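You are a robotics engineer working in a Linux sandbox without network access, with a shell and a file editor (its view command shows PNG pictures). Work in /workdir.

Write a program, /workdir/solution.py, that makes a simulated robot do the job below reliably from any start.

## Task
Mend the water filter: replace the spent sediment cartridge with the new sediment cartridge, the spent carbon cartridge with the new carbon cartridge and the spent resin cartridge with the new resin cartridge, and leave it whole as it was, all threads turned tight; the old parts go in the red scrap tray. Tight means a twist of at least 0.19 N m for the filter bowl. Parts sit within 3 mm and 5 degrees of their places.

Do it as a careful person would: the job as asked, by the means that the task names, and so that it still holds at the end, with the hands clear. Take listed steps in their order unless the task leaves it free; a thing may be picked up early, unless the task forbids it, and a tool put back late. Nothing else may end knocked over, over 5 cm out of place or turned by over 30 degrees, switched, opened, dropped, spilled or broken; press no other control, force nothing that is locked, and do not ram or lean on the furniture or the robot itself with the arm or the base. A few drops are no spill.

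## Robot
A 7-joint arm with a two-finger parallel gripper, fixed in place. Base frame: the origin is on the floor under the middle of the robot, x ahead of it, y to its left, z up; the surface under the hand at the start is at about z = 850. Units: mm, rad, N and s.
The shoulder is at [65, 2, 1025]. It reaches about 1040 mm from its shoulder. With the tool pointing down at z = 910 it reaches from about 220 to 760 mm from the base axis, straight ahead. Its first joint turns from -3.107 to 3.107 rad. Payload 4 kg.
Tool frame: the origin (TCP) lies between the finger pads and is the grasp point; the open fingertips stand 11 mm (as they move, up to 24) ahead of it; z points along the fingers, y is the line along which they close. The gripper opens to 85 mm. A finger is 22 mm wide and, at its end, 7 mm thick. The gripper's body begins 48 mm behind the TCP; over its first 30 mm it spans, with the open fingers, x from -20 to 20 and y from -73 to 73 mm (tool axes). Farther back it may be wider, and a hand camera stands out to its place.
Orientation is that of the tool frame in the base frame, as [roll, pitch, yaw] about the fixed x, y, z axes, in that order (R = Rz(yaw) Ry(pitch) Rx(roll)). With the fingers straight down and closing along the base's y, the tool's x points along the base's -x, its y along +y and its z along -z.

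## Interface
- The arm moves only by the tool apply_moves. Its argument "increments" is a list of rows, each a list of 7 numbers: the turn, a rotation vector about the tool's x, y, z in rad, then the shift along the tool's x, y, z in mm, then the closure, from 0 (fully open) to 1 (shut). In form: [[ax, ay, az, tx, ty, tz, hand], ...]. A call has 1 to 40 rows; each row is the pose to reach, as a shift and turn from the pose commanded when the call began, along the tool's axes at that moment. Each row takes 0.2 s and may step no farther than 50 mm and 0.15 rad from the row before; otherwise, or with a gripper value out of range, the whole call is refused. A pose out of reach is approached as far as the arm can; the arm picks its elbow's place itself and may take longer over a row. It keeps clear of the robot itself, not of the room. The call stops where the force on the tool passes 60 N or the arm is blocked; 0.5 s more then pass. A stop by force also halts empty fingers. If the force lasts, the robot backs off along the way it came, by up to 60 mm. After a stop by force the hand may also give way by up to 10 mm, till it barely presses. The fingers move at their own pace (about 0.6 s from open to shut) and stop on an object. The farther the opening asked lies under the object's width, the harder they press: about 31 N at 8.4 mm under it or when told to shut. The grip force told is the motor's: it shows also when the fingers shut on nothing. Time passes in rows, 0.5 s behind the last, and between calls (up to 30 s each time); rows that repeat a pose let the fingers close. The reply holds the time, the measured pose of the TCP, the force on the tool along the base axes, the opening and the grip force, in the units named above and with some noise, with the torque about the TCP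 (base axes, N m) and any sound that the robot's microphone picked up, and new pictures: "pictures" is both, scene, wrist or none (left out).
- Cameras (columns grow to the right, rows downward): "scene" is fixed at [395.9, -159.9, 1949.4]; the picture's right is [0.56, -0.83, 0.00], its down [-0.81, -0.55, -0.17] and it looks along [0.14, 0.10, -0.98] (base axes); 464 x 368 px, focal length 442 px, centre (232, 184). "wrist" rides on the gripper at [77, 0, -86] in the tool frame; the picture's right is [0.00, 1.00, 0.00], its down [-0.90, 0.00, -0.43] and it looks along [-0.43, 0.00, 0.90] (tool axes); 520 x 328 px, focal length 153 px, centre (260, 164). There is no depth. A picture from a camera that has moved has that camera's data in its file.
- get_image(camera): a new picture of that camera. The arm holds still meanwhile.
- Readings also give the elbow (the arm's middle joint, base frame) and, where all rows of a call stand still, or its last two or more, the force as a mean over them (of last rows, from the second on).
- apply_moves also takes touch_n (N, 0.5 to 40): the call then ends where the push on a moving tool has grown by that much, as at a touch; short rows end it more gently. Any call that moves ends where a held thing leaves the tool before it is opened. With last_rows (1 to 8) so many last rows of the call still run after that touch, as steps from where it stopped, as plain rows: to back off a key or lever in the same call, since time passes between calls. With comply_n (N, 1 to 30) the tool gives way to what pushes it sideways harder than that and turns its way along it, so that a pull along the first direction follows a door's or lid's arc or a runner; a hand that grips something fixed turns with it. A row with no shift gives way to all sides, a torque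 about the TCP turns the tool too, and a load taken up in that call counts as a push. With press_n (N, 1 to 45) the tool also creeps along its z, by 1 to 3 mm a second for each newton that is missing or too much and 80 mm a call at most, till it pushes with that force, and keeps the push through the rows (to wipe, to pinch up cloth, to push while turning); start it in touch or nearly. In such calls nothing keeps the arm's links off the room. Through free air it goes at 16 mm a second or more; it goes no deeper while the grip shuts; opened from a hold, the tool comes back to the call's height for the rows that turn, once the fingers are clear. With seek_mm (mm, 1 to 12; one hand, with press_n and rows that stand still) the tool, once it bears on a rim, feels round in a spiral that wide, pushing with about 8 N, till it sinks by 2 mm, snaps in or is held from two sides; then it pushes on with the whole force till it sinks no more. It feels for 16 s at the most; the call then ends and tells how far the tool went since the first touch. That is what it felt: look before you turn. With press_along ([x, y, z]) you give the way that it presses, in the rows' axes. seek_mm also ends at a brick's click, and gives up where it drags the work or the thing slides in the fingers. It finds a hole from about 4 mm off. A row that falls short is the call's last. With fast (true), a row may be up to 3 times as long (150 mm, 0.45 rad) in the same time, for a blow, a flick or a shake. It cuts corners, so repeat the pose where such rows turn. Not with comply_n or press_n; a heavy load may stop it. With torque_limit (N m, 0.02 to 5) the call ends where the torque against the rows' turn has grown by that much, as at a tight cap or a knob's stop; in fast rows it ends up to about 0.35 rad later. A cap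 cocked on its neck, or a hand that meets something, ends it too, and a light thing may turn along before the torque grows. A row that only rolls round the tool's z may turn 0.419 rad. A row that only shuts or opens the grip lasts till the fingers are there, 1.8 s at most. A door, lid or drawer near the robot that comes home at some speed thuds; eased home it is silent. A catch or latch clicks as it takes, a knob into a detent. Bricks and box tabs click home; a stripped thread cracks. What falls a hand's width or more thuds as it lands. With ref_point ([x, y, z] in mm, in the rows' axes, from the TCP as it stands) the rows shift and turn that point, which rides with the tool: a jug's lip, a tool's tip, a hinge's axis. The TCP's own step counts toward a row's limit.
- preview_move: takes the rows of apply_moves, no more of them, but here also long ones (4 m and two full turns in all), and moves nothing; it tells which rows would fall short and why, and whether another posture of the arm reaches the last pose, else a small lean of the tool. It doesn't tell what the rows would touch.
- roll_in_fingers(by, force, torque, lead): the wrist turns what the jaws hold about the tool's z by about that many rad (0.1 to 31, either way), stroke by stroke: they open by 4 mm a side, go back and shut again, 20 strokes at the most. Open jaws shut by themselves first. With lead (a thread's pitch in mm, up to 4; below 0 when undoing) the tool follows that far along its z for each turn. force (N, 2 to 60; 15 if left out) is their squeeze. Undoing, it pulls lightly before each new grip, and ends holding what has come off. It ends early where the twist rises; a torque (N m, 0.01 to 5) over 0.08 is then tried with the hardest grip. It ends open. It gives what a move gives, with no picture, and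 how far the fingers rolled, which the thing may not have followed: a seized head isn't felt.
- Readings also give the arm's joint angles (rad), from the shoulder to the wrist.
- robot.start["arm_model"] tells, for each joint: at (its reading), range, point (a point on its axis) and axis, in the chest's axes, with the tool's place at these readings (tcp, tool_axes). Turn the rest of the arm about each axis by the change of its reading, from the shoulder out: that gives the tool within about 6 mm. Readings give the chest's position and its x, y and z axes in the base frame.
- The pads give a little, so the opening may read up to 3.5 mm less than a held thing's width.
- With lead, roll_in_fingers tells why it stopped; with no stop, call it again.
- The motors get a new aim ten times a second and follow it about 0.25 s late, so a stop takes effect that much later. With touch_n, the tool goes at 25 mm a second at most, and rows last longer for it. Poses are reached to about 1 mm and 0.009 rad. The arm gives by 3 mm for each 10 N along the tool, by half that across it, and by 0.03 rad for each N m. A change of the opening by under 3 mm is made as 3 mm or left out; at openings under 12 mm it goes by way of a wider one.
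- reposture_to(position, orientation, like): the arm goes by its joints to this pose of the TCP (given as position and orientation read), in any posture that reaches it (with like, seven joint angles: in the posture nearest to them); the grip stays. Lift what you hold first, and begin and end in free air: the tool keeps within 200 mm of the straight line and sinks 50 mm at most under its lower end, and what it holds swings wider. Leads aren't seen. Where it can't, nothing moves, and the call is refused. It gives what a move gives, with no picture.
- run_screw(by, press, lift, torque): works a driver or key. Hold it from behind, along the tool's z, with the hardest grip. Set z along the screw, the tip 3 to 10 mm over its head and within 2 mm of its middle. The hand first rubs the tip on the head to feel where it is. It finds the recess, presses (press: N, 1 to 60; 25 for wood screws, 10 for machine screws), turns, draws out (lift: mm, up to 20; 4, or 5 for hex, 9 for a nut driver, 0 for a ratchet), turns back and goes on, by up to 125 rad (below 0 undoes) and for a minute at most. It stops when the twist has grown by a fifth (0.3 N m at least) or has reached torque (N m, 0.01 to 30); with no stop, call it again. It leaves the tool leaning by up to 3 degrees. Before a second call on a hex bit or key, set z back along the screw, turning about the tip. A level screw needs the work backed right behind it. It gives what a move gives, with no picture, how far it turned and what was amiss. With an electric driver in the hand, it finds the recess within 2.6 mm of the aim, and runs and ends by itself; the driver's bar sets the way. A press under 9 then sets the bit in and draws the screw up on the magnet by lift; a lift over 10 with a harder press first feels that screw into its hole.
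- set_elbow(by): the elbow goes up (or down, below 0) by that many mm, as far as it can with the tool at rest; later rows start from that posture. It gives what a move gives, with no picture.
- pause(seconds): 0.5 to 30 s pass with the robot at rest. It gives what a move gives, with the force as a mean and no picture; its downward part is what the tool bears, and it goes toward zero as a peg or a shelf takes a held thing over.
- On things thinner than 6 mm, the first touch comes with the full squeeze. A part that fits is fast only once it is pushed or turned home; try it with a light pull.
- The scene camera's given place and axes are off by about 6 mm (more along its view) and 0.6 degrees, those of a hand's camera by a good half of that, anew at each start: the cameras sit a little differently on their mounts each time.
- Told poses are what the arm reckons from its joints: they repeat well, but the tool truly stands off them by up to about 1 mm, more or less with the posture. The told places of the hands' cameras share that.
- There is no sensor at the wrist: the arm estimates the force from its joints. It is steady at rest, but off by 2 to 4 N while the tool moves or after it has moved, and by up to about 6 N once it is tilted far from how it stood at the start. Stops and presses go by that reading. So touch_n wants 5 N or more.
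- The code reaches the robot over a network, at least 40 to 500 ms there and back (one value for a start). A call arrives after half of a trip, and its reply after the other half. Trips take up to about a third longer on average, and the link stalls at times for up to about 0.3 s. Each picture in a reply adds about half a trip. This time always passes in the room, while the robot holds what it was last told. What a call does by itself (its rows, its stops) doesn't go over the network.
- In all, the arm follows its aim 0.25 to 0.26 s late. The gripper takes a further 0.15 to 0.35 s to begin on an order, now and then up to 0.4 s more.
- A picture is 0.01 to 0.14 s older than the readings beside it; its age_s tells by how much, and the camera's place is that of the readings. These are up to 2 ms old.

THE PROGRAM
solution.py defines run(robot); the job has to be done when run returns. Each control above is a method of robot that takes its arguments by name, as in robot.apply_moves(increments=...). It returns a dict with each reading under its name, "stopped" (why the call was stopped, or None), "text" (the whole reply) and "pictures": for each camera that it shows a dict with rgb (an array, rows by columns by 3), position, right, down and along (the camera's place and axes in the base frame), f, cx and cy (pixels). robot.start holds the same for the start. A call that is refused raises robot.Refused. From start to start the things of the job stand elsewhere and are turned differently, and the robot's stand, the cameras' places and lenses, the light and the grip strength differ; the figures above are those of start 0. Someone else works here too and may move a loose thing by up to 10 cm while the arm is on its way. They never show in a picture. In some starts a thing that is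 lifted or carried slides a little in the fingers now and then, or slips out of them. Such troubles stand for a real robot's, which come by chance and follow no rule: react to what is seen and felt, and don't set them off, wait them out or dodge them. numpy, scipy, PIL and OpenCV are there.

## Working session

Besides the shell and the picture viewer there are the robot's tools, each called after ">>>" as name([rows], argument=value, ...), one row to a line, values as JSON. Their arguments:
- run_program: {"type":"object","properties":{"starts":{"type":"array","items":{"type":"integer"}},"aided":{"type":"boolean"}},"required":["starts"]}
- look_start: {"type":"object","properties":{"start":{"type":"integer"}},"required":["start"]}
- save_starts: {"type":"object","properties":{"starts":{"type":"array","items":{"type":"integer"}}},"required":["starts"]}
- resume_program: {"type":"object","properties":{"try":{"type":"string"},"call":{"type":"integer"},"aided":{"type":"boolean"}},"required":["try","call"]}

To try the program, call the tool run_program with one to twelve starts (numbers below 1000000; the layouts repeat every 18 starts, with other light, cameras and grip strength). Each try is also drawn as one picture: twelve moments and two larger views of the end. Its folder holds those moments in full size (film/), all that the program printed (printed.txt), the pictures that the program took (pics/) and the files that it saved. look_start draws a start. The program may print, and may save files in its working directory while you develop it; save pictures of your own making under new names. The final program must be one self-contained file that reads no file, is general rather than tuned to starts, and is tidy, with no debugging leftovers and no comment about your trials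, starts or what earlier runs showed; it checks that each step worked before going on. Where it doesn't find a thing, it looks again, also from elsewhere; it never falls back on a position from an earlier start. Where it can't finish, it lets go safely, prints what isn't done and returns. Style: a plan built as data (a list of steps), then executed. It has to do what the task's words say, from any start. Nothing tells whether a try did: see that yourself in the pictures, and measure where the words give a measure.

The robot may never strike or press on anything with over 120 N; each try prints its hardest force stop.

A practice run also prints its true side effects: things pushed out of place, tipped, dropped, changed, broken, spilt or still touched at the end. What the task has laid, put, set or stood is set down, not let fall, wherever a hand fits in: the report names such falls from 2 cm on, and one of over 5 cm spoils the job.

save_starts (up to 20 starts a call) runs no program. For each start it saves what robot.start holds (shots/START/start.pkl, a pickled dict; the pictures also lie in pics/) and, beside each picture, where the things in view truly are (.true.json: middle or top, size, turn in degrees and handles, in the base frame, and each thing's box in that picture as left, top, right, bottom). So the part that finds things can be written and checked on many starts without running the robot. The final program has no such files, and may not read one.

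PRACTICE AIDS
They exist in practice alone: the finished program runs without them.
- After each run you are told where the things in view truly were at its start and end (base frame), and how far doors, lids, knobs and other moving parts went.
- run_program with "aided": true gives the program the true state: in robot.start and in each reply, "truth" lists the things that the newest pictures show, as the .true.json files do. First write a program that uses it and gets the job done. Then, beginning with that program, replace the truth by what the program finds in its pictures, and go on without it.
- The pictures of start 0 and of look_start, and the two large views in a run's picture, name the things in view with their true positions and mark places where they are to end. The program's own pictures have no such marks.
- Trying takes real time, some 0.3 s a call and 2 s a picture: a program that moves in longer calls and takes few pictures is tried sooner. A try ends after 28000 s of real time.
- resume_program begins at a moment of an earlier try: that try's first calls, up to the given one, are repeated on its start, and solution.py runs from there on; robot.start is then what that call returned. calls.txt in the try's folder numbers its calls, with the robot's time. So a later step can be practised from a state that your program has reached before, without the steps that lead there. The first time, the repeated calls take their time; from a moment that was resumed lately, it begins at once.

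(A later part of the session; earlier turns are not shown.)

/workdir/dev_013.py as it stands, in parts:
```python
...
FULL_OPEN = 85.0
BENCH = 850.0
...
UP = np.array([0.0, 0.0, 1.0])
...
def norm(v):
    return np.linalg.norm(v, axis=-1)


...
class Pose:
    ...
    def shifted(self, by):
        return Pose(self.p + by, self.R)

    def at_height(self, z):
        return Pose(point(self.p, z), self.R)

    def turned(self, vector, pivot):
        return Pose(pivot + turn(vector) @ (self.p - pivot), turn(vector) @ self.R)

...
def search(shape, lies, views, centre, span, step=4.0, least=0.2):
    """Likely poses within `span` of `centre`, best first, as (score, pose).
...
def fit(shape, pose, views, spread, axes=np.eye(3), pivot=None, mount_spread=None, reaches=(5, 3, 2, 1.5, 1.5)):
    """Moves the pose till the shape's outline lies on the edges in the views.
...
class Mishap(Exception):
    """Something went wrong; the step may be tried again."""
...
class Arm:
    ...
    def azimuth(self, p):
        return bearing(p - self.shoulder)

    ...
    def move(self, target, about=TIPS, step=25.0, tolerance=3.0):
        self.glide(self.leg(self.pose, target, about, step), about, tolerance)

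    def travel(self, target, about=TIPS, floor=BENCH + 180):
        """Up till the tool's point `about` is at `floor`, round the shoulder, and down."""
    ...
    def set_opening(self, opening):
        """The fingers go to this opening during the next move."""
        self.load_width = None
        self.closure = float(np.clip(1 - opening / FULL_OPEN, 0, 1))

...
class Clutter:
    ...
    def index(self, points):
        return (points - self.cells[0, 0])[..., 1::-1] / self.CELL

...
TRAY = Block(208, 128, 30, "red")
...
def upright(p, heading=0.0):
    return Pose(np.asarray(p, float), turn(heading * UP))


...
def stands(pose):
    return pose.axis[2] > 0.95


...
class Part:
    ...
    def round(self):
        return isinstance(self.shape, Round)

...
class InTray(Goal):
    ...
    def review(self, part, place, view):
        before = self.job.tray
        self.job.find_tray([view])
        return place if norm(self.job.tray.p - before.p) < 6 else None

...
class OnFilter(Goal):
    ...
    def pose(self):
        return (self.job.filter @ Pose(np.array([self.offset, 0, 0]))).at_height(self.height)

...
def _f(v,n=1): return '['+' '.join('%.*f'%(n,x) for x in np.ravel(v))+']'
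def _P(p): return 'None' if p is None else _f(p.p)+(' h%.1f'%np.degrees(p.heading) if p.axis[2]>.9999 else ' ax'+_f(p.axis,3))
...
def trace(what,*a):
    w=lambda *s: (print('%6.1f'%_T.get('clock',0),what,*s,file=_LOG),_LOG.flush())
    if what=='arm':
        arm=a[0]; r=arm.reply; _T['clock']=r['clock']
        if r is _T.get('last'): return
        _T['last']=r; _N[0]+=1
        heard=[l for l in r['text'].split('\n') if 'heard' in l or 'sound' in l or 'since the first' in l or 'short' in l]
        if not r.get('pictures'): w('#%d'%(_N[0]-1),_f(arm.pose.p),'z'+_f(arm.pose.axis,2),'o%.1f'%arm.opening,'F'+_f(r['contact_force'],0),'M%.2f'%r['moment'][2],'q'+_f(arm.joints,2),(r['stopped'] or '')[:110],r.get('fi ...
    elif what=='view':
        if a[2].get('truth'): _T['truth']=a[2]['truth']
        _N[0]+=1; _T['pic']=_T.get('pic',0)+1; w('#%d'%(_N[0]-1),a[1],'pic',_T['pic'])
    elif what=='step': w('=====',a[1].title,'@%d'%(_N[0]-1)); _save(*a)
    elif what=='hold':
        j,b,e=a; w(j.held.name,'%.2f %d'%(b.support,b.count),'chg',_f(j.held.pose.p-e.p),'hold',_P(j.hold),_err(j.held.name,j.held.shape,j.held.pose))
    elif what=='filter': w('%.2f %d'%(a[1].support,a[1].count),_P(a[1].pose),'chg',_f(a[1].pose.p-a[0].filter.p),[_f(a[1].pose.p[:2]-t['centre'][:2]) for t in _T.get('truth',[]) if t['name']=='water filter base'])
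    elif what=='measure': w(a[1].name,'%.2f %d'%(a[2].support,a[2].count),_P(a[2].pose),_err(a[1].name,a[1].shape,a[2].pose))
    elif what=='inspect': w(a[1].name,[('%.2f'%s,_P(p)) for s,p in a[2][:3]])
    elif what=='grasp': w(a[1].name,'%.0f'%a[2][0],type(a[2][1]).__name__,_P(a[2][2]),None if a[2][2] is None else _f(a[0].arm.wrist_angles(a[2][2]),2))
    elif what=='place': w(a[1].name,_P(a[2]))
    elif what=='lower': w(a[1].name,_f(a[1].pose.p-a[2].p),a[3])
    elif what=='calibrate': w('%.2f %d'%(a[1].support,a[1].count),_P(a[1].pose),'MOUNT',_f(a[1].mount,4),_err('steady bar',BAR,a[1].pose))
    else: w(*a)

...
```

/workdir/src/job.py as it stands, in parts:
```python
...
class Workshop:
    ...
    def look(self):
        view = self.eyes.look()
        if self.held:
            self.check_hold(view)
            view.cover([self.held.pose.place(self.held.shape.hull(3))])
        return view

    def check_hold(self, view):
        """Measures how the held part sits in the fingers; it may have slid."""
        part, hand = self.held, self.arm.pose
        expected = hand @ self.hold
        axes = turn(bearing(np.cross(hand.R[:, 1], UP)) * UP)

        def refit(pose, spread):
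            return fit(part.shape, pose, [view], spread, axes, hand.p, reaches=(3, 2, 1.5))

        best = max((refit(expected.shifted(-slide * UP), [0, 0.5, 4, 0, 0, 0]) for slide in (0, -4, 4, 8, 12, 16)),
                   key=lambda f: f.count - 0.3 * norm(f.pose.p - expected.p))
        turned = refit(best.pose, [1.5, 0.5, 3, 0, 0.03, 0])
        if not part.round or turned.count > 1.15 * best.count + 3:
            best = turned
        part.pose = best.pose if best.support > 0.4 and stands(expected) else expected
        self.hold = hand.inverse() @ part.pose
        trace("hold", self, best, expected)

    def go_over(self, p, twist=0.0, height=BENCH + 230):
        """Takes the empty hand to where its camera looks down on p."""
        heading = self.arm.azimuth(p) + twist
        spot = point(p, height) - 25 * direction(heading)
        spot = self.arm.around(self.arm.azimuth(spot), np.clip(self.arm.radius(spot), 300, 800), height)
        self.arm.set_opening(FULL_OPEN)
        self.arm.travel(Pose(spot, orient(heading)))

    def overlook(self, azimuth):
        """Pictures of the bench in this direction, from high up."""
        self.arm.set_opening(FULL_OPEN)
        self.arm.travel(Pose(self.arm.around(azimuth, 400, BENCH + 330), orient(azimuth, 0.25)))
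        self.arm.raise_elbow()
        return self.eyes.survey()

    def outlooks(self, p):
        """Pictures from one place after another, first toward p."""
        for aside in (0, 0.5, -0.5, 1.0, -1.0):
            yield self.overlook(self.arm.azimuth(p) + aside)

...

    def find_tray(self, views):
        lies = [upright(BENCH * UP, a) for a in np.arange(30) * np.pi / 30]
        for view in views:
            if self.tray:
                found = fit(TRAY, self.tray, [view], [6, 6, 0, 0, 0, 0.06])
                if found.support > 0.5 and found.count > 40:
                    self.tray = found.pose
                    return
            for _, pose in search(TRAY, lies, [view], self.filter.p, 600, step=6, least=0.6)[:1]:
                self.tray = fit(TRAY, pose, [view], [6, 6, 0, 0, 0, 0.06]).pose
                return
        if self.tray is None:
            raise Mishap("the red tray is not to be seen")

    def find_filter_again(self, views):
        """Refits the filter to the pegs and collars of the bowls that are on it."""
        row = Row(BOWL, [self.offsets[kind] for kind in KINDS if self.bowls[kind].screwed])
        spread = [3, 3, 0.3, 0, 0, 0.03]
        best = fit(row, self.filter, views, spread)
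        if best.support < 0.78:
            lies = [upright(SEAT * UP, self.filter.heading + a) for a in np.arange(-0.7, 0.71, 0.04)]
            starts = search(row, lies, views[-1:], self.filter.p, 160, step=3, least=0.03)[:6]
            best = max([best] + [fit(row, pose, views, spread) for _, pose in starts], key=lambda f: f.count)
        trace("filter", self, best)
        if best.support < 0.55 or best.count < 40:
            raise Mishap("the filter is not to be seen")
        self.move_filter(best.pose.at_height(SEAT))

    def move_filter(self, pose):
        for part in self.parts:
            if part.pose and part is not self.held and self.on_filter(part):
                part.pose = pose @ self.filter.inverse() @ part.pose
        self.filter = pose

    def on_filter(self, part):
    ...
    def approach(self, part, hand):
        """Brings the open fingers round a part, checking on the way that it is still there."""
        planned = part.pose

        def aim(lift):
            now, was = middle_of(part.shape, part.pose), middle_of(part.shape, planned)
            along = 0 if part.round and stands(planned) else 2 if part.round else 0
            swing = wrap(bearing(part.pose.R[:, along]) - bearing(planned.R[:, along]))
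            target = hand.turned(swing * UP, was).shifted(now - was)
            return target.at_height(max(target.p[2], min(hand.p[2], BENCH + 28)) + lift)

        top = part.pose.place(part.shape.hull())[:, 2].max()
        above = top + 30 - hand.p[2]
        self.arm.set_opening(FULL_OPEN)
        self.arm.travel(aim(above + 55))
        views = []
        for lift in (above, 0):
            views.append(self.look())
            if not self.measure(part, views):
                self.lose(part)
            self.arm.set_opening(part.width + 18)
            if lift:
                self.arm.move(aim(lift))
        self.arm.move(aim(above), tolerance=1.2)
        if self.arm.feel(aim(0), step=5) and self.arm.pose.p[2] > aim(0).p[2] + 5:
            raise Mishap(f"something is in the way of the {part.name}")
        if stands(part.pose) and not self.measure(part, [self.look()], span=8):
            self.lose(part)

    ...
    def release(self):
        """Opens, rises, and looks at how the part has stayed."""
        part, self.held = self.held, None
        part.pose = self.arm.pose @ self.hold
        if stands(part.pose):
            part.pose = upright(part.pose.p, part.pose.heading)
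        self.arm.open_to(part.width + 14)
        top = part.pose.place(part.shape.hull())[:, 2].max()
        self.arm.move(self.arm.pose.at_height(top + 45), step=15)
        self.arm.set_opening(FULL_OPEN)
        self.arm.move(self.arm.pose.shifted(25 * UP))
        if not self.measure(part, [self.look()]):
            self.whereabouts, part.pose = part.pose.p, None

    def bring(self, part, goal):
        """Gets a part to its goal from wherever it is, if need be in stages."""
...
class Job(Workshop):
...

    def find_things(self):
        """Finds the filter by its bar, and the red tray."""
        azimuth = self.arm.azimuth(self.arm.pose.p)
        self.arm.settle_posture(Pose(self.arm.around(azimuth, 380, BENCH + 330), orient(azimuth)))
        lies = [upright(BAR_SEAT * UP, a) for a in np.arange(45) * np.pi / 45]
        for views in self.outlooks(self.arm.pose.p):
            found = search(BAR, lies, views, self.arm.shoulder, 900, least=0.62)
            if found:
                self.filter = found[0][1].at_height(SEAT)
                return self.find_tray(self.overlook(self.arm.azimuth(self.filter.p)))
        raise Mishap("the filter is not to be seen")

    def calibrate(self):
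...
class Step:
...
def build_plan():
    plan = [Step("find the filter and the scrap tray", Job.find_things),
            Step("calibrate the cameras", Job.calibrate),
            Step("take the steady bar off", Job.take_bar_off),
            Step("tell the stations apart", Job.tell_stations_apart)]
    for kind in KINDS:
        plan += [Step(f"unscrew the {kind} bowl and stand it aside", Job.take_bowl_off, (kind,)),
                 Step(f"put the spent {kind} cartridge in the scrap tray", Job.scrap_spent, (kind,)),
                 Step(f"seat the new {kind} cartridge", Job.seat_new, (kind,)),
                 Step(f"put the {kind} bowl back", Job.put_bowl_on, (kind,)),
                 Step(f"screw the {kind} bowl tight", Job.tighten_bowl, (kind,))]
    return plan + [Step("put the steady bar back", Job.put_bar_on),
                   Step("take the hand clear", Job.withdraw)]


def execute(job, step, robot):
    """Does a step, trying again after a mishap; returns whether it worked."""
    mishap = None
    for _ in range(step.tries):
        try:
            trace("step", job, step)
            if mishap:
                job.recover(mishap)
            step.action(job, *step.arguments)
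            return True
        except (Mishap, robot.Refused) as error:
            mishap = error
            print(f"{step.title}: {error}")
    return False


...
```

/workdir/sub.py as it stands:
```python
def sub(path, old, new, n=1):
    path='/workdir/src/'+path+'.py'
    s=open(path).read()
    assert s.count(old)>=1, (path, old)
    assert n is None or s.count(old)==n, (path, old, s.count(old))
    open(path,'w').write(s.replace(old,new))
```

View /workdir/v/a.png

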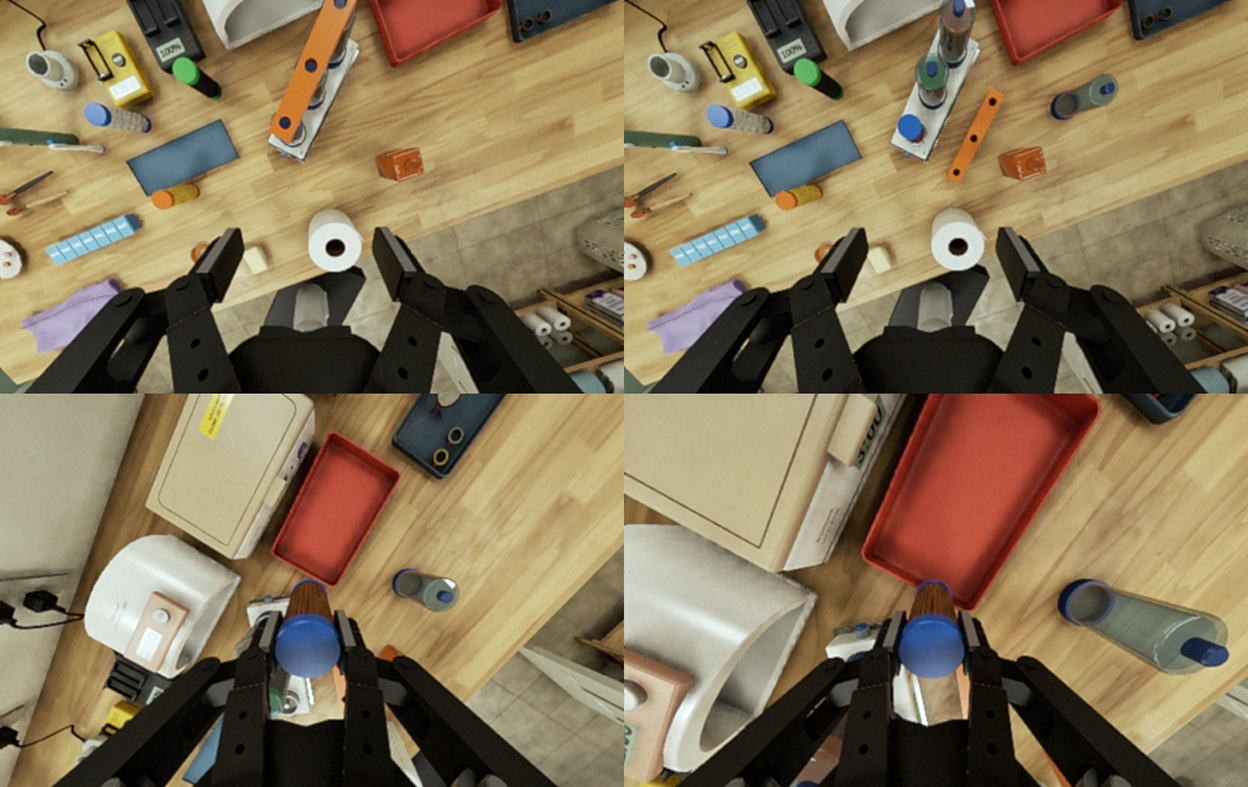

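```bash
cd /workdir && python3 - <<'EOF'
from sub import sub
s=open('src/job.py').read()
a=s.index('    def find_tray(self'); b=s.index('    def find_filter_again')
s=s[:a]+'''    def find_tray(self, views):
        """Returns whether the tray shows well in one of the views."""
        lies = [upright(BENCH * UP, a) for a in np.arange(30) * np.pi / 30]
        for view in views:
            starts = [pose for _, pose in search(TRAY, lies, [view], self.filter.p, 600, step=6, least=0.5)[:2]]
            fits = [fit(TRAY, pose, [view], [6, 6, 0, 0, 0, 0.06]) for pose in starts + [self.tray] if pose]
            best = max(fits, key=lambda f: f.count, default=None)
            trace("tray", best)
            if best and best.support > 0.55 and best.count > 50:
                self.tray = best.pose
                return True
        return False

'''+s[b:]
open('src/job.py','w').write(s)
sub('job','''                return self.find_tray(self.overlook(self.arm.azimuth(self.filter.p)))
        raise Mishap("the filter is not to be seen")
''','''                return
        raise Mishap("the filter is not to be seen")

    def find_scrap_tray(self):
        for views in self.outlooks(self.tray.p if self.tray else self.filter.p):
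            if self.find_tray(views):
                return
        raise Mishap("the red tray is not to be seen")
''')
sub('job','''    def find_things(self):
        """Finds the filter by its bar, and the red tray."""''','''    def find_filter(self):
        """Finds the filter by its bar."""''')
sub('job','''    plan = [Step("find the filter and the scrap tray", Job.find_things),
            Step("calibrate the cameras", Job.calibrate),
''','''    plan = [Step("find the filter", Job.find_filter),
            Step("calibrate the cameras", Job.calibrate),
            Step("find the scrap tray", Job.find_scrap_tray),
''')
sub('job','''            self.find_tray(self.overlook(self.arm.azimuth(self.filter.p)))
        self.bring(self.spent''','''            self.find_scrap_tray()
        self.bring(self.spent''')
sub('goals','''        self.job.find_tray([view])
        return place if norm(self.job.tray.p - before.p) < 6 else None''','''        if not self.job.find_tray([view]):
            self.job.find_tray([self.job.eyes.look("scene")])
        return place if norm(self.job.tray.p - before.p) < 6 else None''')
sub('job','''        turned = refit(best.pose, [1.5, 0.5, 3, 0, 0.03, 0])
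        if not part.round or turned.count > 1.15 * best.count + 3:
            best = turned
        part.pose = best.pose if best.support > 0.4 and stands(expected) else expected
''','''        freer = refit(best.pose, [2, 0.5, 3, 0, 0 if part.round else 0.03, 0])
        if not part.round or freer.count > 1.4 * best.count + 3:
            best = freer
        part.pose = best.pose if best.support > 0.4 else expected
''')
sub('job','''        self.arm.set_opening(FULL_OPEN)
        self.arm.travel(aim(above + 55))
''','''        self.arm.set_opening(part.width + 18)
        self.arm.travel(aim(above + 55))
''')
sub('job','''            self.arm.set_opening(part.width + 18)
            if lift:
''','''            if lift:
''')
sub('job','''        self.arm.move(self.arm.pose.at_height(top + 45), step=15)
        self.arm.set_opening(FULL_OPEN)
        self.arm.move(self.arm.pose.shifted(25 * UP))
''','''        self.arm.move(self.arm.pose.at_height(max(top + 70, BENCH + 140)), step=15)
''')
sub('trace','''        if a[2].get('truth'): _T['truth']=a[2]['truth']
''','''        if a[2].get('truth'):
            _T['truth']=a[2]['truth']; was=_T.setdefault('was',{})
            for t in a[2]['truth']:
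                if 'centre' not in t or t['name']=='filter bowl': continue
                c=np.array(t['centre']); o=was.get(t['name'])
                if t['name']==_T.get('held'): was.pop(t['name'],0); continue
                if o is not None and norm(c-o)>(4 if 'cartridge' in t['name'] or 'filter' in t['name'] or 'bar' in t['name'] else 1.5): w('MOVED',t['name'],_f(o,0),_f(c-o,0),t['tilt']); o=None
                if o is None: was[t['name']]=c
''')
sub('trace','''        j,b,e=a; ''','''        j,b,e=a; _T['held']=j.held.name; _T.get('was',{}).pop(j.held.name,0); ''')
sub('trace','''    elif what=='measure': w(''','''    elif what=='tray': w(a[0] and '%.2f %d %s'%(a[0].support,a[0].count,_P(a[0].pose)))
    elif what=='mishap': w(a[0]); _T['held']=None
    elif what=='measure': _T['held']=None; w(''')
sub('job','''            mishap = error
''','''            mishap = error
            trace("mishap", error)
''')
EOF
cat > summ.py <<'EOF'
import sys,glob,re,numpy as np
for run in sorted(glob.glob(f'runs/{sys.argv[1]}*'),key=lambda r:int(r.split('start')[1])):
    L=open(run+'/log.txt').read().split('\n'); out=[]; step=''; worst={}; low={}
    for l in L:
        w=l.split()
        if len(w)<2: continue
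        if w[1]=='step': step=l[18:]
        if w[1]=='mishap' or 'MOVED' in l: out.append(re.sub(' +',' ',l.replace('view ','').replace(' cartridge',''))[:110])
        if 'it sank' in l or 'since the first' in l: out.append(f'{w[0]} seek {step}')
        if 'blocked' in l or '60 N' in l: out.append(f'{w[0]} BLOCK {step}')
        if w[1] in('hold','measure','filter','tray','calibrate'):
            m=re.search(r' ([01]\.\d\d) (\d+) ',l)
            if m and float(m.group(1))<low.get(w[1],(9,))[0]: low[w[1]]=(float(m.group(1)),w[0])
            m=re.search(r'ERR\[(.*?)\]',l)
            if m:
                e=np.array(m.group(1).split(),float); e=np.linalg.norm(e[:2])
                if e>worst.get(w[1],(0,))[0]: worst[w[1]]=(round(float(e),1),w[0])
        if w[1]=='hold':
            m=re.search(r'chg \[(.*?)\]',l); c=np.array(m.group(1).split(),float)
            if np.linalg.norm(c)>2.5: out.append(f'{w[0]} slide{c}')
    rolls=[l.split()[-1] for l in L if 'torque asked' in l]
    print(run[5:],'err',*[f'{k[0]}{v[0]}@{v[1]}' for k,v in worst.items()],'| sup',*[f'{k[0]}{v[0]}@{v[1]}' for k,v in low.items()],'| rolls',*rolls)
    if out: print('    ','; '.join(out)[:int(sys.argv[2]) if len(sys.argv)>2 else 700])
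EOF
python3 build.py; python3 summ.py 013
```

```text
1758 lines
013_start0 err c0.8@26.9 m2.0@878.5 h2.2@498.1 | sup c0.89@26.9 m0.64@845.3 h0.61@858.1 f0.85@1013.9 | rolls 15.446 15.429 15.429
     189.1 slide[-3.4 -0.5 -0.3]; 197.5 slide[ 2.5 -1.2  0.6]; 235.5 slide[-3.2 -0.2 -0.4]; 492.6 slide[-3.9  0.2 -0.7]
013_start3 err c1.0@29.6 m2.0@287.2 h2.7@241.7 | sup c0.93@29.6 m0.62@882.9 h0.58@476.9 f0.87@547.0 | rolls 15.603 15.551 15.691
     194.2 slide[-3.4 -0.5 -0.4]; 241.7 slide[-3.4 -0.2 -0.7]; 509.1 slide[-3.5 -0.2 -0.7]; 555.4 slide[-2.4  0.8 -0.8]; 829.4 slide[-3.6  0.6 -0.5]
013_start10 err c0.9@28.4 m1.3@633.0 h1.7@661.0 | sup c0.93@28.4 m0.65@34.2 h0.49@217.9 f0.9@60.0 | rolls 15.603 15.691 15.533
     335.1 slide[-1.3  3.5 -0.6]; 661.0 slide[-1.8  3.2 -0. ]; 666.3 slide[-0.7  2.8  0.1]; 1003.4 slide[-0.7  2.4 -0.1]
013_start12 err c0.9@32.8 m3.5@967.8 h5.8@276.0 | sup c0.94@32.8 m0.63@967.8 h0.58@996.9 f0.91@312.0 | rolls 15.638 15.533 15.708
     224.1 slide[-2.5  0.3 -0.3]; 267.0 slide[-0.   0.3 -3.2]; 271.9 slide[4.2 0.1 1.8]; 276.0 slide[4.7 0.2 1.2]; 284.6 seek seat the new sediment cartridge @137; 658.9 slide[  0.    0.2 -20.3]; 687.2 seek put the carbon bowl back @327; 688.9 slide[ 2.4 -0.1  1.6]; 943.4 slide[-4.5  1.3 -0.9]
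013_start14 err c0.3@33.4 m2.0@227.5 h4.5@285.9 | sup c0.91@33.4 m0.58@227.5 h0.37@276.3 f0.85@807.3 | rolls 15.533 15.603 15.341
     230.1 slide[-3.3 -2.3 -0.6]; 236.3 slide[ 2.8 -0.   0.2]; 281.4 slide[4.5 2.8 1.6]; 285.9 slide[2.6 1.1 1. ]; 292.9 seek seat the new sediment cartridge @137; 294.5 slide[-4.8 -3.1 -1.2]; 646.2 slide[ 0.1 -0.2 -6.5]; 954.5 slide[-3.8 -1.3 -0.8]; 1000.2 slide[ 0.3 -0.1 -2.7]
```

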